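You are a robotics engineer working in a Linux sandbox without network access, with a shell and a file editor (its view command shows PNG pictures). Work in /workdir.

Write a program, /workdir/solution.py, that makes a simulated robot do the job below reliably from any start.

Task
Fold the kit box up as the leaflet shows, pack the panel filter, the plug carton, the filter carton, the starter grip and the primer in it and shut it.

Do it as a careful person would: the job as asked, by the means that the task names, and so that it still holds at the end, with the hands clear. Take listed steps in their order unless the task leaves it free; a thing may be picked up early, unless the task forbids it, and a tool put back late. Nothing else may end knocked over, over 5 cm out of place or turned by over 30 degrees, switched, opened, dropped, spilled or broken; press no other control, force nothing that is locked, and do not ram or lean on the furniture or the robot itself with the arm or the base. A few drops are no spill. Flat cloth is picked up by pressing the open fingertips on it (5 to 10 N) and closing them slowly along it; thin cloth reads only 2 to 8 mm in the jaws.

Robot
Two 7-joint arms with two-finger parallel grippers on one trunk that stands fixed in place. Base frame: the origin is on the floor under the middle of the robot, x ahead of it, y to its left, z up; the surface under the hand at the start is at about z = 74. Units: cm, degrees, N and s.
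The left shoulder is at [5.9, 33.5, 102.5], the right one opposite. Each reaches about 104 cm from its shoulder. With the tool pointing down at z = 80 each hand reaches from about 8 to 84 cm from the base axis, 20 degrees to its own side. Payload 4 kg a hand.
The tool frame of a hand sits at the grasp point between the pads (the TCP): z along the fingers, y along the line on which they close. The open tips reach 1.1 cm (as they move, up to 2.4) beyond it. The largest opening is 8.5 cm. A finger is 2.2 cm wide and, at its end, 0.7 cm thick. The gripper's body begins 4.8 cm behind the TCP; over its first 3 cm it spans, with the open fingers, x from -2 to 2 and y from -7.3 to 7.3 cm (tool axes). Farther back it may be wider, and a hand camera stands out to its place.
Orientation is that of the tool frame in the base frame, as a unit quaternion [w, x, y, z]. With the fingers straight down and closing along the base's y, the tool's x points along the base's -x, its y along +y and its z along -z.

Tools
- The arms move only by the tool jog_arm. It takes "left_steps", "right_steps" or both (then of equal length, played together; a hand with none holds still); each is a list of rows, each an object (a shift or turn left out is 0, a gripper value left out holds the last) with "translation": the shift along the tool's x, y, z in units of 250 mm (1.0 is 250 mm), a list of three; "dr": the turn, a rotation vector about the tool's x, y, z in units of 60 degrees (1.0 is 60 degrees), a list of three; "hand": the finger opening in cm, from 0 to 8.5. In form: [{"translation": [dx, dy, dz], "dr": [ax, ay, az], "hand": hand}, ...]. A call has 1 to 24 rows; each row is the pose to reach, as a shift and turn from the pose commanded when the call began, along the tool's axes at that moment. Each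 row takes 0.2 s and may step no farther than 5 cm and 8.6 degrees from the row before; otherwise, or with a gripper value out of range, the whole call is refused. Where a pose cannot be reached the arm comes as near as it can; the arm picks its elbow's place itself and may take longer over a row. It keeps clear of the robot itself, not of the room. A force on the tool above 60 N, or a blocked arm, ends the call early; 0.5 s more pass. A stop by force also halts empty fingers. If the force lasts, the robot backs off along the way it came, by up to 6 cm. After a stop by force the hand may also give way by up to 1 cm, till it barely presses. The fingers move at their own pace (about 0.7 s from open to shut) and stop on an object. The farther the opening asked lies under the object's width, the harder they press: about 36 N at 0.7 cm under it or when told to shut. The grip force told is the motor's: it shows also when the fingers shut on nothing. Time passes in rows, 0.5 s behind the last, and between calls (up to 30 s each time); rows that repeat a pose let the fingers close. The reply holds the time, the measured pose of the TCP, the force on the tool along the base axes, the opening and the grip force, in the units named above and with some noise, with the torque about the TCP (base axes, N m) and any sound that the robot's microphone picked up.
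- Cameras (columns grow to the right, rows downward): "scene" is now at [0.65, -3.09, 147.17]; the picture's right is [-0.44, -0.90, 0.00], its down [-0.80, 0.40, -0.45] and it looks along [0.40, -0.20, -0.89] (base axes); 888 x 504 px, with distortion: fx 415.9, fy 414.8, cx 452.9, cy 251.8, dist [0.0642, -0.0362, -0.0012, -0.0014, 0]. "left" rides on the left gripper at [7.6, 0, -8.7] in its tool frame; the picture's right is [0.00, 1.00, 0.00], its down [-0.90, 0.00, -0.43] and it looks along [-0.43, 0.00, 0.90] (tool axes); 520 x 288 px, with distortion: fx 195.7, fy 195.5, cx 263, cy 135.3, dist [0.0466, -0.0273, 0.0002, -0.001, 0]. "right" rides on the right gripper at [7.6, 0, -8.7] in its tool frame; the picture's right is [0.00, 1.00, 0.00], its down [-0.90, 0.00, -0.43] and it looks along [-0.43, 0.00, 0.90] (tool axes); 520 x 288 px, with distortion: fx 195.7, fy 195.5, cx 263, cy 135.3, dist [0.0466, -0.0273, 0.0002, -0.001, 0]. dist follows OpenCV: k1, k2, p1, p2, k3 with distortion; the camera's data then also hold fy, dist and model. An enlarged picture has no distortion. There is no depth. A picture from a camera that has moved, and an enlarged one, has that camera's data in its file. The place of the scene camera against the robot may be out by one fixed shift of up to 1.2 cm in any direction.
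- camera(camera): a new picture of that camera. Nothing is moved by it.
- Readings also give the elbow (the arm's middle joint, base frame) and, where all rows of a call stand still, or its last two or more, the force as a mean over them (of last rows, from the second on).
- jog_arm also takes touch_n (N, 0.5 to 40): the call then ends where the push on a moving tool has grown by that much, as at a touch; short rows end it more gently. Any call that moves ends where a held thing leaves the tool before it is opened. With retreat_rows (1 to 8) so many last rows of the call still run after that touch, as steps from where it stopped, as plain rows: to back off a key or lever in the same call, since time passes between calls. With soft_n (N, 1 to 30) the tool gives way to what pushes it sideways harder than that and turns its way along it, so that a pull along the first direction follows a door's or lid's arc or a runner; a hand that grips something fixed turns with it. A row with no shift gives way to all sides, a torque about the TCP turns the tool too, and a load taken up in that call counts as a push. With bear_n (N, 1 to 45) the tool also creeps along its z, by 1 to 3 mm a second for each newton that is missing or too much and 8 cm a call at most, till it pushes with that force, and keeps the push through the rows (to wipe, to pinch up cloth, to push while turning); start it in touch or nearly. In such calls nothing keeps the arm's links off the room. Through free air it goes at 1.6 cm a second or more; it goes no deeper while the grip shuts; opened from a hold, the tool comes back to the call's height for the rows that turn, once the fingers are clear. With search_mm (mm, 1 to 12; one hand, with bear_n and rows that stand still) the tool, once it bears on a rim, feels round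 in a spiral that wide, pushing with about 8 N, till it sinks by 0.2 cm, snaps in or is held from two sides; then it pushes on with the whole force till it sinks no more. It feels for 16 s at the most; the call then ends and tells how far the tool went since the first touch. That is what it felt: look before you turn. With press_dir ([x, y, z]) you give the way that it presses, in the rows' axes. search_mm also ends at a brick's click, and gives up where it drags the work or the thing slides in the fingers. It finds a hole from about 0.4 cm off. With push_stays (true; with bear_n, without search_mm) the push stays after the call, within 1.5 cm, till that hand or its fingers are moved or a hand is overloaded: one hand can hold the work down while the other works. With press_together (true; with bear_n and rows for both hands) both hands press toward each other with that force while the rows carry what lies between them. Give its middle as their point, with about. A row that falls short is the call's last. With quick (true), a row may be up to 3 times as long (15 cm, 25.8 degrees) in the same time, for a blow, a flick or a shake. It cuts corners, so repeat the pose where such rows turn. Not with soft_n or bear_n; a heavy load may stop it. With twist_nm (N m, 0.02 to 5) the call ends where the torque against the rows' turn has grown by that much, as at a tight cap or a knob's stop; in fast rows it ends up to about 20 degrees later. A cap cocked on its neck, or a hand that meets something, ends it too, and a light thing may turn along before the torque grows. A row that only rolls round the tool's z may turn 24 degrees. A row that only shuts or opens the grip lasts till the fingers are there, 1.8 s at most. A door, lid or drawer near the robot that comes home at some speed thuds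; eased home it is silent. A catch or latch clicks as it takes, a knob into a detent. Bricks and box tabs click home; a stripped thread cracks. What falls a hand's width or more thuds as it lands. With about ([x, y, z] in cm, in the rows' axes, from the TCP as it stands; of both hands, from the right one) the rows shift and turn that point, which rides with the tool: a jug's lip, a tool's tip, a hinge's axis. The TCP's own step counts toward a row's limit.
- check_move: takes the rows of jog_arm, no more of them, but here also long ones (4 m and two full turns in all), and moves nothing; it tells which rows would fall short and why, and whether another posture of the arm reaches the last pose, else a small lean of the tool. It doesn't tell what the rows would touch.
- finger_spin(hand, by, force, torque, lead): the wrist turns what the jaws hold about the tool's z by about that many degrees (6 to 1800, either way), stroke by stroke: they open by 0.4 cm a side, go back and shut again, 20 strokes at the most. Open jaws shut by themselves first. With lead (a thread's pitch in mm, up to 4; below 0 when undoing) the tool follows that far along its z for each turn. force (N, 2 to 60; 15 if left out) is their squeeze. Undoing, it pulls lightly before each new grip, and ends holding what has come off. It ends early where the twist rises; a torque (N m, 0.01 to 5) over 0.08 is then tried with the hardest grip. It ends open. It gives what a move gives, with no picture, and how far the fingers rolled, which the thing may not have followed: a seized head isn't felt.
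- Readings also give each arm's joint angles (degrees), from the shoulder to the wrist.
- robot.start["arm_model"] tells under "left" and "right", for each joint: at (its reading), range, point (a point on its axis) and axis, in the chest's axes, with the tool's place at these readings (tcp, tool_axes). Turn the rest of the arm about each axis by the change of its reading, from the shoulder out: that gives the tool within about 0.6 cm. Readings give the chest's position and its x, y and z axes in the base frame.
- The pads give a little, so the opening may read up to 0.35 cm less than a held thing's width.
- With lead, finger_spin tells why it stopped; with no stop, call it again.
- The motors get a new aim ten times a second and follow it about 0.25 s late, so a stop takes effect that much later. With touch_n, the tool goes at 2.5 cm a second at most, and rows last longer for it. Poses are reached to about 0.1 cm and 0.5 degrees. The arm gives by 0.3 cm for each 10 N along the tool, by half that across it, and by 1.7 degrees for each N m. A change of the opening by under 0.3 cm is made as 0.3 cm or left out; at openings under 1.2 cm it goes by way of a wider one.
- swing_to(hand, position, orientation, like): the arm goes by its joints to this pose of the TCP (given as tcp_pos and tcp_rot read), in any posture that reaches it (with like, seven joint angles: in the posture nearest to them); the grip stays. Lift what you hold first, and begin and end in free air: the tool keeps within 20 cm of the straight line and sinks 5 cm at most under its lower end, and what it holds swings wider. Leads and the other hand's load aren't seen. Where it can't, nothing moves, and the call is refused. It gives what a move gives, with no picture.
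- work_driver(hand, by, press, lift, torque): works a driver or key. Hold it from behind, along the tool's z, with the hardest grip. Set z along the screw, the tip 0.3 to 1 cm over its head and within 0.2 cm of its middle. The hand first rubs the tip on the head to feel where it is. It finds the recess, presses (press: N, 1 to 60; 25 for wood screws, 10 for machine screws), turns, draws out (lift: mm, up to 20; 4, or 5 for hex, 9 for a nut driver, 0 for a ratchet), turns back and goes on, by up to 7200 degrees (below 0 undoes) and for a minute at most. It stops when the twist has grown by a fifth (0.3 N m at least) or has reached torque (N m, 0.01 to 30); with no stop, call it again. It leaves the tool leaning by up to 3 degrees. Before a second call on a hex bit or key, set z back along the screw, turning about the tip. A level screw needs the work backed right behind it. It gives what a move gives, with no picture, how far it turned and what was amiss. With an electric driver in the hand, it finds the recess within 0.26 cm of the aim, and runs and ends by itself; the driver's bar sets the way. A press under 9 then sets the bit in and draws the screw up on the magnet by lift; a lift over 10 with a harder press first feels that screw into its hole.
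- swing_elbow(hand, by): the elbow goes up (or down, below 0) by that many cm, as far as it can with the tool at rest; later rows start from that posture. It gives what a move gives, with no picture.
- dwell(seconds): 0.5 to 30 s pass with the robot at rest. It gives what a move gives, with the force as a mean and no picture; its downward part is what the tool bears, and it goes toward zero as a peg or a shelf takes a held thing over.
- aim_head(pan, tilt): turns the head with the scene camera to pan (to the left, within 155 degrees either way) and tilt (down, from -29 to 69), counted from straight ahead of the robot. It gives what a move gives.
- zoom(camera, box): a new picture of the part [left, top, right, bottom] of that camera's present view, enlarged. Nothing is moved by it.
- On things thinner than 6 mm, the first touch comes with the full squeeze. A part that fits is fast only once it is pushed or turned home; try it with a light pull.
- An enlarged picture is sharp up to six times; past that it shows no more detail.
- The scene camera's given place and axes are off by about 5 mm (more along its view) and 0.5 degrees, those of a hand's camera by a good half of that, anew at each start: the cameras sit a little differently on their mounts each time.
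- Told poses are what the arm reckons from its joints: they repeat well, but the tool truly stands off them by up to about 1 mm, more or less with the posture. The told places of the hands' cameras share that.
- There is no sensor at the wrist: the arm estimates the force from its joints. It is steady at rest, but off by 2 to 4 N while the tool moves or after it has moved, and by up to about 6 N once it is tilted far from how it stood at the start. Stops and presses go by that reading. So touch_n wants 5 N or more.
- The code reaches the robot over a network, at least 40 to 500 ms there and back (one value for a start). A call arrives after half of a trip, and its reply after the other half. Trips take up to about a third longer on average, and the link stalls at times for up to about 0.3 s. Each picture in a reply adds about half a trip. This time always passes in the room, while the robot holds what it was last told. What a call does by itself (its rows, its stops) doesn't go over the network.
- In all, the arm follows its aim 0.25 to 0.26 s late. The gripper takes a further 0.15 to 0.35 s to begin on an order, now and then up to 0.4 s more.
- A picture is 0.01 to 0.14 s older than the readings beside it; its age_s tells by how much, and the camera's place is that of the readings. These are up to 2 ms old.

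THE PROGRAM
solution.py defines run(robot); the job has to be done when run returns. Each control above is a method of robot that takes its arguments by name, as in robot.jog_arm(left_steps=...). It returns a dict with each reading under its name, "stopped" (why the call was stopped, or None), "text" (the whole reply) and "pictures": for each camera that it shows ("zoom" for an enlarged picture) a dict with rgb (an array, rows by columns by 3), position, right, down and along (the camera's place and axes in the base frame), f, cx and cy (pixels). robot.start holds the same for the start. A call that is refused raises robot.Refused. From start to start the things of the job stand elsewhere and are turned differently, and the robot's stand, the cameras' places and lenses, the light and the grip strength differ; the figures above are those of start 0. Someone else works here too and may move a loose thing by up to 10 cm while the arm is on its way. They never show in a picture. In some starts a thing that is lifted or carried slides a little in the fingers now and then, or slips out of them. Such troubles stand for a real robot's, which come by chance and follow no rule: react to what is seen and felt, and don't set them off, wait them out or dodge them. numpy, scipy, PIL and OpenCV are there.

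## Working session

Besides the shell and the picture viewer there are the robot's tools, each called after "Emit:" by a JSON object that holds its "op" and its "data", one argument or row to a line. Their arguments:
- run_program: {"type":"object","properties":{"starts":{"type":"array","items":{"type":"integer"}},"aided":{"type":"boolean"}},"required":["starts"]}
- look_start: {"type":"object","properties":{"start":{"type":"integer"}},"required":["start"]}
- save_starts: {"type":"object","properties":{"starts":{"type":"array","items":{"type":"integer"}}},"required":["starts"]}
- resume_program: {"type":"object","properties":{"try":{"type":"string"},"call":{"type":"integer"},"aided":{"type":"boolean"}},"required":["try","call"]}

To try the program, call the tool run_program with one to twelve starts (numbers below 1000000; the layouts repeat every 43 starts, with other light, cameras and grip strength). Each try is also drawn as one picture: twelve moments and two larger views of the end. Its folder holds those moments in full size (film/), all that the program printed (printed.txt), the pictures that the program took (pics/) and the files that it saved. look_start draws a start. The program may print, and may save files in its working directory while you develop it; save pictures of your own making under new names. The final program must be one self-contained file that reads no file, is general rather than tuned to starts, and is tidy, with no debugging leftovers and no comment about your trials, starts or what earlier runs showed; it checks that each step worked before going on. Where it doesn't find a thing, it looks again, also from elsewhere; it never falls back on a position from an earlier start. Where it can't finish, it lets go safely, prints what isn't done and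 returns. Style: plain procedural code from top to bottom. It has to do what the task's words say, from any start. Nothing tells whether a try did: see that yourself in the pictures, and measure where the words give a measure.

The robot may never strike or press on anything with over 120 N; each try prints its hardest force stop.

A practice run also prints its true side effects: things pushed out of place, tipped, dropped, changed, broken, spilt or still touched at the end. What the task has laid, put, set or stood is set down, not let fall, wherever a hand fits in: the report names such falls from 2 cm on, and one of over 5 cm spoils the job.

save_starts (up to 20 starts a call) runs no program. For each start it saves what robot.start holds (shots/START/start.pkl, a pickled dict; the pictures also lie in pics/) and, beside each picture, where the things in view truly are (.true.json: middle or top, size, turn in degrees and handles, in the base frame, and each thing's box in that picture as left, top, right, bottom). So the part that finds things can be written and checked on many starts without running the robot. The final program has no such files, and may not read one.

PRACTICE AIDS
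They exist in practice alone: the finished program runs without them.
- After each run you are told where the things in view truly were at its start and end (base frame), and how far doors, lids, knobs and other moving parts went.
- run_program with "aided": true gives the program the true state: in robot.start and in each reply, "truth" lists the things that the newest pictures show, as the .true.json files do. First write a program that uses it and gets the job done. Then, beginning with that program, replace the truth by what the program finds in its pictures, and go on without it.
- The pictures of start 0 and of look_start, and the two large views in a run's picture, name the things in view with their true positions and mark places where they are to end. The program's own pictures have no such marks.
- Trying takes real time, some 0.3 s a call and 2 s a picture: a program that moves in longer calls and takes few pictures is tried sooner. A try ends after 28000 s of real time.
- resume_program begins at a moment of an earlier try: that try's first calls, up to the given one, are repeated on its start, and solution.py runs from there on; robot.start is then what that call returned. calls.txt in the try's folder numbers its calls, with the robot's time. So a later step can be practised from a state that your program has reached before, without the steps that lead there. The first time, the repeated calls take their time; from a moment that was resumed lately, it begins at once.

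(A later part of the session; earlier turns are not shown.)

Emit:
{"op": "run_program", "data": {
  "starts": [3,4,9,12,18],
  "aided": true
}}

```text
start 3: the program ran to its end; ended at 14 s after 17 calls; force stops 0; side effects: none; picture: runs/037_start3/film.png
truly, at the start (base frame, cm): kit box middle [53.9, 1.5, 74.1], turned -122.0 degrees; panel filter middle [48.1, 30.2, 75.0], turned 32.0 degrees; kit box inside top [54.0, 1.4, 74.3], turned -122.0 degrees; plug carton middle [35.9, 25.9, 75.1], turned -99.0 degrees; filter carton middle [37.5, -17.5, 75.1], turned 131.0 degrees; starter grip middle [60.6, -26.9, 74.9], turned -85.0 degrees; primer middle [71.3, 15.4, 75.1], turned -112.0 degrees; kit box left front ear middle [52.0, 16.9, 74.1], turned to -0.0 degrees (shut 90.0, open 0.0); kit box right back ear middle [55.6, -13.9, 74.1], turned to 0.0 degrees (shut 90.0, open 0.0); kit box right side middle [47.5, -8.8, 74.1], turned to 0.0 degrees (shut 90.0, open 0.0); kit box right lid wing middle [64.2, -18.0, 74.1], turned to 0.0 degrees (shut 90.0, open 0.0); kit box left side middle [60.3, 11.8, 74.1], turned to 0.0 degrees (shut 90.0, open 0.0); kit box back wall middle [62.0, -3.6, 74.1], turned to -0.0 degrees (shut 90.0, open 0.0); kit box right front ear middle [39.2, -3.6, 74.1], turned to -0.0 degrees (shut 90.0, open 0.0); kit box inner wall middle [41.0, 9.5, 74.1], turned to -0.0 degrees (shut 90.0, open 0.0); kit box wall top middle [43.3, 8.0, 74.1], turned to -0.0 degrees (shut 90.0, open 0.0)
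truly, at the end (base frame, cm): kit box middle [53.9, 1.5, 74.1], turned -122.0 degrees; panel filter middle [48.1, 30.2, 75.0], turned 32.0 degrees; kit box inside top [54.0, 1.4, 74.3], turned -122.0 degrees; plug carton middle [35.9, 25.9, 75.1], turned -99.0 degrees; filter carton middle [37.5, -17.5, 75.1], turned 131.0 degrees; starter grip middle [60.6, -26.9, 74.9], turned -85.0 degrees; primer middle [71.3, 15.4, 75.1], turned -112.0 degrees; kit box right back ear middle [55.6, -13.9, 74.1], turned to 0.0 degrees (shut 90.0, open 0.0); kit box left back ear middle [68.4, 6.7, 74.1], turned to 0.0 degrees (shut 90.0, open 0.0); kit box right side middle [47.5, -8.8, 74.1], turned to 0.0 degrees (shut 90.0, open 0.0); kit box left side middle [60.3, 11.8, 74.1], turned to 0.0 degrees (shut 90.0, open 0.0); kit box right lid wing middle [64.2, -18.0, 74.1], turned to 0.0 degrees (shut 90.0, open 0.0); kit box left lid wing middle [75.9, 0.8, 74.1], turned to 0.0 degrees (shut 90.0, open 0.0); kit box back wall middle [62.0, -3.6, 74.1], turned to -0.0 degrees (shut 90.0, open 0.0); kit box lid middle [69.8, -8.4, 74.1], turned to -0.0 degrees (shut 90.0, open 0.0); kit box right front ear middle [39.2, -3.6, 74.1], turned to -0.0 degrees (shut 90.0, open 0.0)
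truly, parts that move: kit box left front ear turns from 90 (shut) to 0 (open) degrees: -0 at the start, -0 to -0 on the way, -0 at the end; kit box right back ear turns from 90 (shut) to 0 (open) degrees: 0 at the start, 0 to 0 on the way, 0 at the end; kit box right side turns from 90 (shut) to 0 (open) degrees: 0 at the start, 0 to 0 on the way, 0 at the end; kit box right lid wing turns from 90 (shut) to 0 (open) degrees: 0 at the start, 0 to 0 on the way, 0 at the end; kit box left side turns from 90 (shut) to 0 (open) degrees: 0 at the start, 0 to 0 on the way, 0 at the end; kit box back wall turns from 90 (shut) to 0 (open) degrees: -0 at the start, -0 to -0 on the way, -0 at the end; kit box right front ear turns from 90 (shut) to 0 (open) degrees: -0 at the start, -0 to -0 on the way, -0 at the end; kit box inner wall turns from 90 (shut) to 0 (open) degrees: -0 at the start, -0 to -0 on the way, -0 at the end
tre': [48.1, 30.2, 75.0], 'size': [7.0, 4.8, 2.0], 'yaw': 32.0, 'tilt': 0, 'foot_top_z': [74.0, 76.0]}, {'name': 'kit box inside', 'top': [54.0, 1.4, 74.3], 'size': [16.6, 10.6], 'yaw': -122.0}, {'name': 'plug carton', 'centre': [35.9, 25.9, 75.1], 'size': [8.0, 2.2, 2.2], 'yaw': -99.0, 'tilt': 0, 'foot_top_z': [74.0, 76.2]}, {'name': 'filter carton', 'centre': [37.5, -17.5, 75.1], 'size': [6.2, 3.0, 2.2], 'yaw': 131.0, 'tilt': 0, 'foot_top_z': [74.0, 76.2]}, {'name': 'starter grip', 'centre': [60.6, -26.9, 74.9], 'size': [6.8, 3.2, 1.8], 'yaw': -85.0, 'tilt': 0, 'foot_top_z': [74.0, 75.8]}, {'name': 'primer', 'centre': [71.3, 15.4, 75.1], 'size': [2.8, 2.8, 2.2], 'yaw': -112.0, 'tilt': 0, 'foot_top_z': [74.0, 76.1]}, {'name': 'kit box right back ear', 'centre': [55.6, -13.9, 74.1], 'handles': [[57.6, -14.6, 74.1]], 'moves': 'turns', 'axis': [-0.53, -0.85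, 0.0], 'pivot': [53.2, -12.5, 74.1], 'now': 0.0, 'shut_open': [90.0, 0.0]}, {'name': 'kit box left back ear', 'centre': [68.4, 6.7, 74.1], 'handles': [[69.7, 4.7, 74.1]], 'moves': 'turns', 'axis': [-0.53, -0.85, 0.0], 'pivot': [66.1, 8.2, 74.1], 'now': 0.0, 'shut_open': [90.0, 0.0]}, {'name': 'kit box right side', 'centre': [47.5, -8.8, 74.1], 'moves': 'turns', 'axis': [-0.85, 0.53, 0.0], 'pivot': [48.8, -6.7, 74.1], 'now': 0.0, 'shut_open': [90.0, 0.0]}, {'name': 'kit box left side', 'centre': [60.3, 11.8, 74.1], 'moves': 'turns', 'axis': [0.85, -0.53, 0.0], 'pivot': [59.0, 9.7, 74.1], 'now': 0.0, 'shut_open': [90.0, 0.0]}, {'name': 'kit box right lid wing', 'centre': [64.2, -18.0, 74.1], 'handles': [[64.4, -19.8, 74.1]], 'moves': 'turns', 'axis': [-0.85, 0.53, 0.0], 'pivot': [64.9, -16.2, 74.1], 'now': 0.0, 'shut_open': [90.0, 0.0]}, {'name': 'kit box left lid wing', 'centre': [75.9, 0.8, 74.1], 'handles': [[77.6, 1.4, 74.1]], 'moves': 'turns', 'axis': [0.85, -0.53, 0.0], 'pivot': [74.6, -0.6, 74.1], 'now': 0.0, 'shut_open': [90.0, 0.0]}, {'name': 'kit box back wall', 'centre': [62.0, -3.6, 74.1], 'moves': 'turns', 'axis': [-0.53, -0.85, 0.0], 'pivot': [59.9, -2.3, 74.1], 'now': -0.0, 'shut_open': [90.0, 0.0]}, {'name': 'kit box lid', 'centre': [69.8, -8.4, 74.1], 'moves': 'turns', 'axis': [-0.53, -0.85, 0.0], 'pivot': [64.1, -4.9, 74.1], 'now': -0.0, 'shut_open': [90.0, 0.0]}, {'name': 'kit box right front ear', 'centre': [39.2, -3.6, 74.1], 'handles': [[37.5, -2.1, 74.1]], 'moves': 'turns', 'axis': [0.53, 0.85, 0.0], 'pivot': [41.6, -5.3, 74.1], 'now': -0.0, 'shut_open': [90.0, 0.0]}], 'pictures': 0}

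start 4: the program ran to its end; ended at 19 s after 16 calls; force stops 0; side effects: none; picture: runs/037_start4/film.png
truly, at the start (base frame, cm): kit box middle [42.8, 16.9, 74.1], turned -103.0 degrees; panel filter middle [47.4, 37.5, 75.0], turned -94.0 degrees; kit box inside top [42.9, 16.9, 74.3], turned -103.0 degrees; plug carton middle [35.9, 37.9, 75.1], turned 20.0 degrees; filter carton middle [32.8, -19.3, 75.1], turned 25.0 degrees; starter grip middle [47.7, -16.7, 74.9], turned -161.0 degrees; primer middle [76.7, 19.6, 75.1], turned 24.0 degrees; kit box right back ear middle [49.3, 3.0, 74.1], turned to 0.0 degrees (shut 90.0, open 0.0); kit box right side middle [40.0, 5.1, 74.1], turned to 0.0 degrees (shut 90.0, open 0.0); kit box right lid wing middle [58.7, 1.8, 74.1], turned to 0.0 degrees (shut 90.0, open 0.0); kit box right front ear middle [30.5, 7.4, 74.1], turned to -0.0 degrees (shut 90.0, open 0.0); kit box back wall middle [52.1, 14.7, 74.1], turned to -0.0 degrees (shut 90.0, open 0.0); kit box lid middle [61.0, 12.6, 74.1], turned to -0.0 degrees (shut 90.0, open 0.0); kit box left side middle [45.6, 28.7, 74.1], turned to 0.0 degrees (shut 90.0, open 0.0); kit box front wall middle [33.4, 19.2, 74.1], turned to -0.0 degrees (shut 90.0, open 0.0); kit box left front ear middle [36.1, 31.0, 74.1], turned to -0.0 degrees (shut 90.0, open 0.0)
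truly, at the end (base frame, cm): kit box middle [42.8, 16.9, 74.1], turned -103.0 degrees; panel filter middle [47.4, 37.5, 75.0], turned -94.0 degrees; kit box inside top [42.9, 16.9, 74.3], turned -103.0 degrees; plug carton middle [35.9, 37.9, 75.1], turned 20.0 degrees; filter carton middle [32.8, -19.3, 75.1], turned 25.0 degrees; starter grip middle [47.7, -16.7, 74.9], turned -161.0 degrees; primer middle [76.7, 19.6, 75.1], turned 24.0 degrees; kit box right side middle [40.0, 5.1, 74.1], turned to 0.0 degrees (shut 90.0, open 0.0); kit box left side middle [45.6, 28.7, 74.1], turned to 0.0 degrees (shut 90.0, open 0.0); kit box right back ear middle [49.3, 3.0, 74.1], turned to 0.0 degrees (shut 90.0, open 0.0); kit box left back ear middle [54.9, 26.5, 74.1], turned to 0.0 degrees (shut 90.0, open 0.0); kit box left front ear middle [36.1, 31.0, 74.1], turned to -0.0 degrees (shut 90.0, open 0.0); kit box right front ear middle [30.5, 7.4, 74.1], turned to -0.0 degrees (shut 90.0, open 0.0); kit box back wall middle [52.1, 14.7, 74.1], turned to -0.0 degrees (shut 90.0, open 0.0); kit box front wall middle [33.4, 19.2, 74.1], turned to -0.0 degrees (shut 90.0, open 0.0); kit box right lid wing middle [58.7, 1.8, 74.1], turned to 0.0 degrees (shut 90.0, open 0.0)
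truly, parts that move: kit box right back ear turns from 90 (shut) to 0 (open) degrees: 0 at the start, 0 to 0 on the way, 0 at the end; kit box right side turns from 90 (shut) to 0 (open) degrees: 0 at the start, 0 to 0 on the way, 0 at the end; kit box right lid wing turns from 90 (shut) to 0 (open) degrees: 0 at the start, 0 to 0 on the way, 0 at the end; kit box right front ear turns from 90 (shut) to 0 (open) degrees: -0 at the start, -0 to -0 on the way, -0 at the end; kit box back wall turns from 90 (shut) to 0 (open) degrees: -0 at the start, -0 to -0 on the way, -0 at the end; kit box lid turns from 90 (shut) to 0 (open) degrees: -0 at the start, -0 to -0 on the way, -0 at the end; kit box left side turns from 90 (shut) to 0 (open) degrees: 0 at the start, 0 to 0 on the way, 0 at the end; kit box front wall turns from 90 (shut) to 0 (open) degrees: -0 at the start, -0 to -0 on the way, -0 at the end
, 'centre': [47.4, 37.5, 75.0], 'size': [7.0, 4.8, 2.0], 'yaw': -94.0, 'tilt': 0, 'foot_top_z': [74.0, 76.0]}, {'name': 'kit box inside', 'top': [42.9, 16.9, 74.3], 'size': [16.6, 10.6], 'yaw': -103.0}, {'name': 'plug carton', 'centre': [35.9, 37.9, 75.1], 'size': [8.0, 2.2, 2.2], 'yaw': 20.0, 'tilt': 0, 'foot_top_z': [74.0, 76.2]}, {'name': 'filter carton', 'centre': [32.8, -19.3, 75.1], 'size': [6.2, 3.0, 2.2], 'yaw': 25.0, 'tilt': 0, 'foot_top_z': [74.0, 76.2]}, {'name': 'starter grip', 'centre': [47.7, -16.7, 74.9], 'size': [6.8, 3.2, 1.8], 'yaw': -161.0, 'tilt': 0, 'foot_top_z': [74.0, 75.8]}, {'name': 'primer', 'centre': [76.7, 19.6, 75.1], 'size': [2.8, 2.8, 2.2], 'yaw': 24.0, 'tilt': 0, 'foot_top_z': [74.0, 76.1]}, {'name': 'kit box right side', 'centre': [40.0, 5.1, 74.1], 'moves': 'turns', 'axis': [-0.97, 0.23, 0.0], 'pivot': [40.5, 7.5, 74.1], 'now': 0.0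, 'shut_open': [90.0, 0.0]}, {'name': 'kit box left side', 'centre': [45.6, 28.7, 74.1], 'moves': 'turns', 'axis': [0.97, -0.23, 0.0], 'pivot': [45.0, 26.3, 74.1], 'now': 0.0, 'shut_open': [90.0, 0.0]}, {'name': 'kit box right back ear', 'centre': [49.3, 3.0, 74.1], 'handles': [[51.4, 2.9, 74.1]], 'moves': 'turns', 'axis': [-0.23, -0.97, 0.0], 'pivot': [46.6, 3.5, 74.1], 'now': 0.0, 'shut_open': [90.0, 0.0]}, {'name': 'kit box left back ear', 'centre': [54.9, 26.5, 74.1], 'handles': [[56.7, 25.1, 74.1]], 'moves': 'turns', 'axis': [-0.23, -0.97, 0.0], 'pivot': [52.2, 27.2, 74.1], 'now': 0.0, 'shut_open': [90.0, 0.0]}, {'name': 'kit box left front ear', 'centre': [36.1, 31.0, 74.1], 'handles': [[33.6, 30.5, 74.1]], 'moves': 'turns', 'axis': [0.23, 0.97, 0.0], 'pivot': [38.9, 30.4, 74.1], 'now': -0.0, 'shut_open': [90.0, 0.0]}, {'name': 'kit box right front ear', 'centre': [30.5, 7.4, 74.1], 'handles': [[28.4, 8.3, 74.1]], 'moves': 'turns', 'axis': [0.23, 0.97, 0.0], 'pivot': [33.3, 6.7, 74.1], 'now': -0.0, 'shut_open': [90.0, 0.0]}, {'name': 'kit box back wall', 'centre': [52.1, 14.7, 74.1], 'moves': 'turns', 'axis': [-0.23, -0.97, 0.0], 'pivot': [49.7, 15.3, 74.1], 'now': -0.0, 'shut_open': [90.0, 0.0]}, {'name': 'kit box front wall', 'centre': [33.4, 19.2, 74.1], 'moves': 'turns', 'axis': [0.23, 0.97, 0.0], 'pivot': [35.8, 18.6, 74.1], 'now': -0.0, 'shut_open': [90.0, 0.0]}, {'name': 'kit box right lid wing', 'centre': [58.7, 1.8, 74.1], 'handles': [[59.5, 0.1, 74.1]], 'moves': 'turns', 'axis': [-0.97, 0.23, 0.0], 'pivot': [58.9, 3.7, 74.1], 'now': 0.0, 'shut_open': [90.0, 0.0]}], 'pictures': 0}

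start 9: the program crashed; ended at 10 s after 10 calls; force stops 0; side effects: none; picture: runs/037_start9/film.png
truly, at the start (base frame, cm): kit box middle [49.0, 0.2, 74.1], turned -58.0 degrees; panel filter middle [45.0, 30.7, 75.0], turned -169.0 degrees; kit box inside top [49.1, 0.2, 74.3], turned -58.0 degrees; plug carton middle [34.1, 22.2, 75.1], turned -141.0 degrees; filter carton middle [60.2, -28.5, 75.1], turned 94.0 degrees; starter grip middle [32.4, -24.3, 74.9], turned -116.0 degrees; primer middle [43.8, 23.8, 75.1], turned -165.0 degrees; kit box left lid wing middle [59.2, 19.7, 74.1], turned to 0.0 degrees (shut 90.0, open 0.0); kit box right front ear middle [47.2, -15.3, 74.1], turned to -0.0 degrees (shut 90.0, open 0.0); kit box left back ear middle [50.6, 15.5, 74.1], turned to 0.0 degrees (shut 90.0, open 0.0); kit box right side middle [55.4, -10.1, 74.1], turned to 0.0 degrees (shut 90.0, open 0.0); kit box front wall middle [40.8, -5.0, 74.1], turned to -0.0 degrees (shut 90.0, open 0.0); kit box wall top middle [38.5, -6.5, 74.1], turned to -0.0 degrees (shut 90.0, open 0.0); kit box inner wall middle [36.2, -7.9, 74.1], turned to -0.0 degrees (shut 90.0, open 0.0); kit box right back ear middle [63.5, -5.0, 74.1], turned to 0.0 degrees (shut 90.0, open 0.0); kit box left side middle [42.5, 10.4, 74.1], turned to 0.0 degrees (shut 90.0, open 0.0)
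truly, at the end (base frame, cm): kit box middle [49.0, 0.2, 74.1], turned -58.0 degrees; panel filter middle [45.0, 30.7, 75.0], turned -169.0 degrees; kit box inside top [49.1, 0.2, 74.3], turned -58.0 degrees; plug carton middle [34.1, 22.2, 75.1], turned -141.0 degrees; filter carton middle [60.2, -28.5, 75.1], turned 94.0 degrees; starter grip middle [32.4, -24.3, 74.9], turned -116.0 degrees; primer middle [43.8, 23.8, 75.1], turned -165.0 degrees; kit box left side middle [42.5, 10.4, 74.1], turned to 0.0 degrees (shut 90.0, open 0.0); kit box right side middle [55.4, -10.1, 74.1], turned to 0.0 degrees (shut 90.0, open 0.0); kit box right front ear middle [47.2, -15.3, 74.1], turned to -0.0 degrees (shut 90.0, open 0.0); kit box left front ear middle [34.3, 5.2, 74.1], turned to -0.0 degrees (shut 90.0, open 0.0); kit box left back ear middle [50.6, 15.5, 74.1], turned to 0.0 degrees (shut 90.0, open 0.0); kit box right back ear middle [63.5, -5.0, 74.1], turned to 0.0 degrees (shut 90.0, open 0.0); kit box front wall middle [40.8, -5.0, 74.1], turned to -0.0 degrees (shut 90.0, open 0.0); kit box wall top middle [38.5, -6.5, 74.1], turned to -0.0 degrees (shut 90.0, open 0.0); kit box inner wall middle [36.2, -7.9, 74.1], turned to -0.0 degrees (shut 90.0, open 0.0)
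truly, parts that move: kit box left lid wing turns from 90 (shut) to 0 (open) degrees: 0 at the start, 0 to 0 on the way, 0 at the end; kit box right front ear turns from 90 (shut) to 0 (open) degrees: -0 at the start, -0 to -0 on the way, -0 at the end; kit box left back ear turns from 90 (shut) to 0 (open) degrees: 0 at the start, 0 to 0 on the way, 0 at the end; kit box right side turns from 90 (shut) to 0 (open) degrees: 0 at the start, 0 to 0 on the way, 0 at the end; kit box front wall turns from 90 (shut) to 0 (open) degrees: -0 at the start, -0 to -0 on the way, -0 at the end; kit box wall top turns from 90 (shut) to 0 (open) degrees: -0 at the start, -0 to -0 on the way, -0 at the end; kit box inner wall turns from 90 (shut) to 0 (open) degrees: -0 at the start, -0 to -0 on the way, -0 at the end; kit box right back ear turns from 90 (shut) to 0 (open) degrees: 0 at the start, 0 to 0 on the way, 0 at the end
   TXT left hand out of reach, approached as far as the arm can: row 9 (row 9: joint 6, 7 at its end (1 is at the shoulder); short by 0.9 cm and 1.0 degrees)
Traceback (most recent call last):
  File "solution.py", line 128, in run
    main(p)
    ~~~~^^^
  File "solution.py", line 307, in main
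    move(left=[tip([-13,-3,22],lean(0,0,F))],right=[tip([13,-3,22],lean(0,0,F))],step=5,hold=1)
    ~~~~^^^^^^^^^^^^^^^^^^^^^^^^^^^^^^^^^^^^^^^^^^^^^^^^^^^^^^^^^^^^^^^^^^^^^^^^^^^^^^^^^^^^^^^
  File "solution.py", line 55, in move
    if not r['stopped'] and 'out of reach' in r['text']: r['stopped']='short'; raise RuntimeError('short')
                                                                               ^^^^^^^^^^^^^^^^^^^^^^^^^^^
RuntimeError: short

start 12: the program ran to its end; ended at 20 s after 17 calls; force stops 0; side effects: none; picture: runs/037_start12/film.png
truly, at the start (base frame, cm): kit box middle [45.2, 2.3, 74.1], turned -83.0 degrees; panel filter middle [39.1, 22.9, 75.0], turned -10.0 degrees; kit box inside top [45.4, 2.3, 74.3], turned -83.0 degrees; plug carton middle [49.2, 23.7, 75.1], turned -154.0 degrees; filter carton middle [32.0, -24.6, 75.1], turned -98.0 degrees; starter grip middle [69.1, -19.1, 74.9], turned 153.0 degrees; primer middle [29.1, 26.6, 75.1], turned 40.0 degrees; kit box left back ear middle [53.3, 15.4, 74.1], turned to 0.0 degrees (shut 90.0, open 0.0); kit box left side middle [43.8, 14.3, 74.1], turned to 0.0 degrees (shut 90.0, open 0.0); kit box right back ear middle [56.1, -8.6, 74.1], turned to 0.0 degrees (shut 90.0, open 0.0); kit box right side middle [46.6, -9.7, 74.1], turned to 0.0 degrees (shut 90.0, open 0.0); kit box left lid wing middle [62.8, 15.5, 74.1], turned to 0.0 degrees (shut 90.0, open 0.0); kit box left front ear middle [34.1, 13.2, 74.1], turned to -0.0 degrees (shut 90.0, open 0.0); kit box right lid wing middle [65.4, -6.4, 74.1], turned to 0.0 degrees (shut 90.0, open 0.0); kit box right front ear middle [37.0, -10.9, 74.1], turned to -0.0 degrees (shut 90.0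, open 0.0); kit box back wall middle [54.8, 3.4, 74.1], turned to -0.0 degrees (shut 90.0, open 0.0)
truly, at the end (base frame, cm): kit box middle [45.2, 2.3, 74.1], turned -83.0 degrees; panel filter middle [39.1, 22.9, 75.0], turned -10.0 degrees; kit box inside top [45.4, 2.3, 74.3], turned -83.0 degrees; plug carton middle [49.2, 23.7, 75.1], turned -154.0 degrees; filter carton middle [32.0, -24.6, 75.1], turned -98.0 degrees; starter grip middle [69.1, -19.1, 74.9], turned 153.0 degrees; primer middle [29.1, 26.6, 75.1], turned 40.0 degrees; kit box right back ear middle [56.1, -8.6, 74.1], turned to 0.0 degrees (shut 90.0, open 0.0); kit box left back ear middle [53.3, 15.4, 74.1], turned to 0.0 degrees (shut 90.0, open 0.0); kit box right side middle [46.6, -9.7, 74.1], turned to 0.0 degrees (shut 90.0, open 0.0); kit box left side middle [43.8, 14.3, 74.1], turned to 0.0 degrees (shut 90.0, open 0.0); kit box right lid wing middle [65.4, -6.4, 74.1], turned to 0.0 degrees (shut 90.0, open 0.0); kit box left lid wing middle [62.8, 15.5, 74.1], turned to 0.0 degrees (shut 90.0, open 0.0); kit box back wall middle [54.8, 3.4, 74.1], turned to -0.0 degrees (shut 90.0, open 0.0); kit box lid middle [63.8, 4.5, 74.1], turned to -0.0 degrees (shut 90.0, open 0.0); kit box left front ear middle [34.1, 13.2, 74.1], turned to -0.0 degrees (shut 90.0, open 0.0)
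truly, parts that move: kit box left back ear turns from 90 (shut) to 0 (open) degrees: 0 at the start, 0 to 0 on the way, 0 at the end; kit box left side turns from 90 (shut) to 0 (open) degrees: 0 at the start, 0 to 0 on the way, 0 at the end; kit box right back ear turns from 90 (shut) to 0 (open) degrees: 0 at the start, 0 to 0 on the way, 0 at the end; kit box right side turns from 90 (shut) to 0 (open) degrees: 0 at the start, 0 to 0 on the way, 0 at the end; kit box left lid wing turns from 90 (shut) to 0 (open) degrees: 0 at the start, 0 to 0 on the way, 0 at the end; kit box left front ear turns from 90 (shut) to 0 (open) degrees: -0 at the start, -0 to -0 on the way, -0 at the end; kit box right lid wing turns from 90 (shut) to 0 (open) degrees: 0 at the start, 0 to 0 on the way, 0 at the end; kit box right front ear turns from 90 (shut) to 0 (open) degrees: -0 at the start, -0 to -0 on the way, -0 at the end
er', 'centre': [39.1, 22.9, 75.0], 'size': [7.0, 4.8, 2.0], 'yaw': -10.0, 'tilt': 0, 'foot_top_z': [74.0, 76.0]}, {'name': 'kit box inside', 'top': [45.4, 2.3, 74.3], 'size': [16.6, 10.6], 'yaw': -83.0}, {'name': 'plug carton', 'centre': [49.2, 23.7, 75.1], 'size': [8.0, 2.2, 2.2], 'yaw': -154.0, 'tilt': 0, 'foot_top_z': [74.0, 76.2]}, {'name': 'filter carton', 'centre': [32.0, -24.6, 75.1], 'size': [6.2, 3.0, 2.2], 'yaw': -98.0, 'tilt': 0, 'foot_top_z': [74.0, 76.2]}, {'name': 'starter grip', 'centre': [69.1, -19.1, 74.9], 'size': [6.8, 3.2, 1.8], 'yaw': 153.0, 'tilt': 0, 'foot_top_z': [74.0, 75.8]}, {'name': 'primer', 'centre': [29.1, 26.6, 75.1], 'size': [2.8, 2.8, 2.2], 'yaw': 40.0, 'tilt': 0, 'foot_top_z': [74.0, 76.1]}, {'name': 'kit box right back ear', 'centre': [56.1, -8.6, 74.1], 'handles': [[58.2, -7.9, 74.1]], 'moves': 'turns', 'axis': [0.12, -0.99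, 0.0], 'pivot': [53.4, -9.0, 74.1], 'now': 0.0, 'shut_open': [90.0, 0.0]}, {'name': 'kit box left back ear', 'centre': [53.3, 15.4, 74.1], 'handles': [[55.5, 14.7, 74.1]], 'moves': 'turns', 'axis': [0.12, -0.99, 0.0], 'pivot': [50.5, 15.2, 74.1], 'now': 0.0, 'shut_open': [90.0, 0.0]}, {'name': 'kit box right side', 'centre': [46.6, -9.7, 74.1], 'moves': 'turns', 'axis': [-0.99, -0.12, 0.0], 'pivot': [46.3, -7.3, 74.1], 'now': 0.0, 'shut_open': [90.0, 0.0]}, {'name': 'kit box left side', 'centre': [43.8, 14.3, 74.1], 'moves': 'turns', 'axis': [0.99, 0.12, 0.0], 'pivot': [44.1, 11.9, 74.1], 'now': 0.0, 'shut_open': [90.0, 0.0]}, {'name': 'kit box right lid wing', 'centre': [65.4, -6.4, 74.1], 'handles': [[66.7, -7.7, 74.1]], 'moves': 'turns', 'axis': [-0.99, -0.12, 0.0], 'pivot': [64.9, -4.6, 74.1], 'now': 0.0, 'shut_open': [90.0, 0.0]}, {'name': 'kit box left lid wing', 'centre': [62.8, 15.5, 74.1], 'handles': [[63.8, 17.1, 74.1]], 'moves': 'turns', 'axis': [0.99, 0.12, 0.0], 'pivot': [62.7, 13.6, 74.1], 'now': 0.0, 'shut_open': [90.0, 0.0]}, {'name': 'kit box back wall', 'centre': [54.8, 3.4, 74.1], 'moves': 'turns', 'axis': [0.12, -0.99, 0.0], 'pivot': [52.3, 3.1, 74.1], 'now': -0.0, 'shut_open': [90.0, 0.0]}, {'name': 'kit box lid', 'centre': [63.8, 4.5, 74.1], 'moves': 'turns', 'axis': [0.12, -0.99, 0.0], 'pivot': [57.2, 3.7, 74.1], 'now': -0.0, 'shut_open': [90.0, 0.0]}, {'name': 'kit box left front ear', 'centre': [34.1, 13.2, 74.1], 'handles': [[32.0, 11.9, 74.1]], 'moves': 'turns', 'axis': [-0.12, 0.99, 0.0], 'pivot': [37.0, 13.6, 74.1], 'now': -0.0, 'shut_open': [90.0, 0.0]}], 'pictures': 0}

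start 18: the program ran to its end; ended at 17 s after 17 calls; force stops 0; side effects: none; picture: runs/037_start18/film.png
truly, at the start (base frame, cm): kit box middle [55.4, 5.0, 74.1], turned -106.0 degrees; panel filter middle [74.6, 24.7, 75.0], turned -171.0 degrees; kit box inside top [55.5, 5.0, 74.3], turned -106.0 degrees; plug carton middle [49.4, 33.9, 75.1], turned 68.0 degrees; filter carton middle [41.6, -14.5, 75.1], turned 39.0 degrees; starter grip middle [59.3, -21.7, 74.9], turned -157.0 degrees; primer middle [60.8, 22.9, 75.1], turned 135.0 degrees; kit box left front ear middle [49.4, 19.4, 74.1], turned to -0.0 degrees (shut 90.0, open 0.0); kit box left side middle [58.7, 16.7, 74.1], turned to 0.0 degrees (shut 90.0, open 0.0); kit box right side middle [52.0, -6.6, 74.1], turned to 0.0 degrees (shut 90.0, open 0.0); kit box right back ear middle [61.2, -9.3, 74.1], turned to 0.0 degrees (shut 90.0, open 0.0); kit box left back ear middle [67.9, 14.0, 74.1], turned to 0.0 degrees (shut 90.0, open 0.0); kit box right front ear middle [42.6, -3.9, 74.1], turned to -0.0 degrees (shut 90.0, open 0.0); kit box front wall middle [46.1, 7.7, 74.1], turned to -0.0 degrees (shut 90.0, open 0.0); kit box right lid wing middle [70.5, -10.9, 74.1], turned to 0.0 degrees (shut 90.0, open 0.0); kit box wall top middle [43.4, 8.5, 74.1], turned to -0.0 degrees (shut 90.0, open 0.0)
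truly, at the end (base frame, cm): kit box middle [55.4, 5.0, 74.1], turned -106.0 degrees; panel filter middle [74.6, 24.7, 75.0], turned -171.0 degrees; kit box inside top [55.5, 5.0, 74.3], turned -106.0 degrees; plug carton middle [49.4, 33.9, 75.1], turned 68.0 degrees; filter carton middle [41.6, -14.5, 75.1], turned 39.0 degrees; starter grip middle [59.3, -21.7, 74.9], turned -157.0 degrees; primer middle [60.8, 22.9, 75.1], turned 135.0 degrees; kit box right back ear middle [61.2, -9.3, 74.1], turned to 0.0 degrees (shut 90.0, open 0.0); kit box left back ear middle [67.9, 14.0, 74.1], turned to 0.0 degrees (shut 90.0, open 0.0); kit box right side middle [52.0, -6.6, 74.1], turned to 0.0 degrees (shut 90.0, open 0.0); kit box left side middle [58.7, 16.7, 74.1], turned to 0.0 degrees (shut 90.0, open 0.0); kit box right lid wing middle [70.5, -10.9, 74.1], turned to 0.0 degrees (shut 90.0, open 0.0); kit box left lid wing middle [76.7, 10.3, 74.1], turned to 0.0 degrees (shut 90.0, open 0.0); kit box back wall middle [64.6, 2.3, 74.1], turned to -0.0 degrees (shut 90.0, open 0.0); kit box lid middle [73.3, -0.2, 74.1], turned to 0.0 degrees (shut 90.0, open 0.0); kit box left front ear middle [49.4, 19.4, 74.1], turned to -0.0 degrees (shut 90.0, open 0.0)
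truly, parts that move: kit box left front ear turns from 90 (shut) to 0 (open) degrees: -0 at the start, -0 to -0 on the way, -0 at the end; kit box left side turns from 90 (shut) to 0 (open) degrees: 0 at the start, 0 to 0 on the way, 0 at the end; kit box right side turns from 90 (shut) to 0 (open) degrees: 0 at the start, 0 to 0 on the way, 0 at the end; kit box right back ear turns from 90 (shut) to 0 (open) degrees: 0 at the start, 0 to 0 on the way, 0 at the end; kit box left back ear turns from 90 (shut) to 0 (open) degrees: 0 at the start, 0 to 0 on the way, 0 at the end; kit box right front ear turns from 90 (shut) to 0 (open) degrees: -0 at the start, -0 to -0 on the way, -0 at the end; kit box front wall turns from 90 (shut) to 0 (open) degrees: -0 at the start, -0 to -0 on the way, -0 at the end; kit box right lid wing turns from 90 (shut) to 0 (open) degrees: 0 at the start, 0 to 0 on the way, 0 at the end
'centre': [74.6, 24.7, 75.0], 'size': [7.0, 4.8, 2.0], 'yaw': -171.0, 'tilt': 0, 'foot_top_z': [74.0, 76.0]}, {'name': 'kit box inside', 'top': [55.5, 5.0, 74.3], 'size': [16.6, 10.6], 'yaw': -106.0}, {'name': 'plug carton', 'centre': [49.4, 33.9, 75.1], 'size': [8.0, 2.2, 2.2], 'yaw': 68.0, 'tilt': 0, 'foot_top_z': [74.0, 76.2]}, {'name': 'filter carton', 'centre': [41.6, -14.5, 75.1], 'size': [6.2, 3.0, 2.2], 'yaw': 39.0, 'tilt': 0, 'foot_top_z': [74.0, 76.2]}, {'name': 'starter grip', 'centre': [59.3, -21.7, 74.9], 'size': [6.8, 3.2, 1.8], 'yaw': -157.0, 'tilt': 0, 'foot_top_z': [74.0, 75.8]}, {'name': 'primer', 'centre': [60.8, 22.9, 75.1], 'size': [2.8, 2.8, 2.2], 'yaw': 135.0, 'tilt': 0, 'foot_top_z': [74.0, 76.1]}, {'name': 'kit box right back ear', 'centre': [61.2, -9.3, 74.1], 'handles': [[63.3, -9.5, 74.1]], 'moves': 'turns', 'axis': [-0.28, -0.96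, 0.0], 'pivot': [58.5, -8.6, 74.1], 'now': 0.0, 'shut_open': [90.0, 0.0]}, {'name': 'kit box left back ear', 'centre': [67.9, 14.0, 74.1], 'handles': [[69.7, 12.4, 74.1]], 'moves': 'turns', 'axis': [-0.28, -0.96, 0.0], 'pivot': [65.3, 14.8, 74.1], 'now': 0.0, 'shut_open': [90.0, 0.0]}, {'name': 'kit box right side', 'centre': [52.0, -6.6, 74.1], 'moves': 'turns', 'axis': [-0.96, 0.28, 0.0], 'pivot': [52.7, -4.2, 74.1], 'now': 0.0, 'shut_open': [90.0, 0.0]}, {'name': 'kit box left side', 'centre': [58.7, 16.7, 74.1], 'moves': 'turns', 'axis': [0.96, -0.28, 0.0], 'pivot': [58.1, 14.3, 74.1], 'now': 0.0, 'shut_open': [90.0, 0.0]}, {'name': 'kit box right lid wing', 'centre': [70.5, -10.9, 74.1], 'handles': [[71.2, -12.6, 74.1]], 'moves': 'turns', 'axis': [-0.96, 0.28, 0.0], 'pivot': [70.8, -9.0, 74.1], 'now': 0.0, 'shut_open': [90.0, 0.0]}, {'name': 'kit box left lid wing', 'centre': [76.7, 10.3, 74.1], 'handles': [[78.2, 11.4, 74.1]], 'moves': 'turns', 'axis': [0.96, -0.28, 0.0], 'pivot': [75.9, 8.6, 74.1], 'now': 0.0, 'shut_open': [90.0, 0.0]}, {'name': 'kit box back wall', 'centre': [64.6, 2.3, 74.1], 'moves': 'turns', 'axis': [-0.28, -0.96, 0.0], 'pivot': [62.2, 3.0, 74.1], 'now': -0.0, 'shut_open': [90.0, 0.0]}, {'name': 'kit box lid', 'centre': [73.3, -0.2, 74.1], 'moves': 'turns', 'axis': [-0.28, -0.96, 0.0], 'pivot': [66.9, 1.7, 74.1], 'now': 0.0, 'shut_open': [90.0, 0.0]}, {'name': 'kit box left front ear', 'centre': [49.4, 19.4, 74.1], 'handles': [[46.9, 19.0, 74.1]], 'moves': 'turns', 'axis': [0.28, 0.96, 0.0], 'pivot': [52.2, 18.6, 74.1], 'now': -0.0, 'shut_open': [90.0, 0.0]}], 'pictures': 0}
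```

```bash
cd /workdir; ls; ls dev tmp runs | head -150
```

```text
__pycache__
dev
mk
pics
runs
shots
solution.py
start0
tmp
dev:
e1.py
e2.py
e3.py
geo.py
lib0.py
model.py
mont.py
rect.py
tray.py

runs:
002_start6
003_start6
004_start6
005_start6
006_start6
007_start6
008_start6
009_start6
010_start6
011_start6
012_start6
013_start6
014_start6
015_start6
016_start6
017_start6
018_start6
019_start6
020_start6
021_start6
022_start6
023_start6
024_start6
025_start6
026_start6
027_start6
028_start6
029_start6
030_start6
031_start6
032_start6
033_start6
034_start6
035_start6
036_start6
037_start12
037_start18
037_start3
037_start4
037_start9

tmp:
c.py
lay.py
lay.txt
m1.png
m2.png
r.png
```

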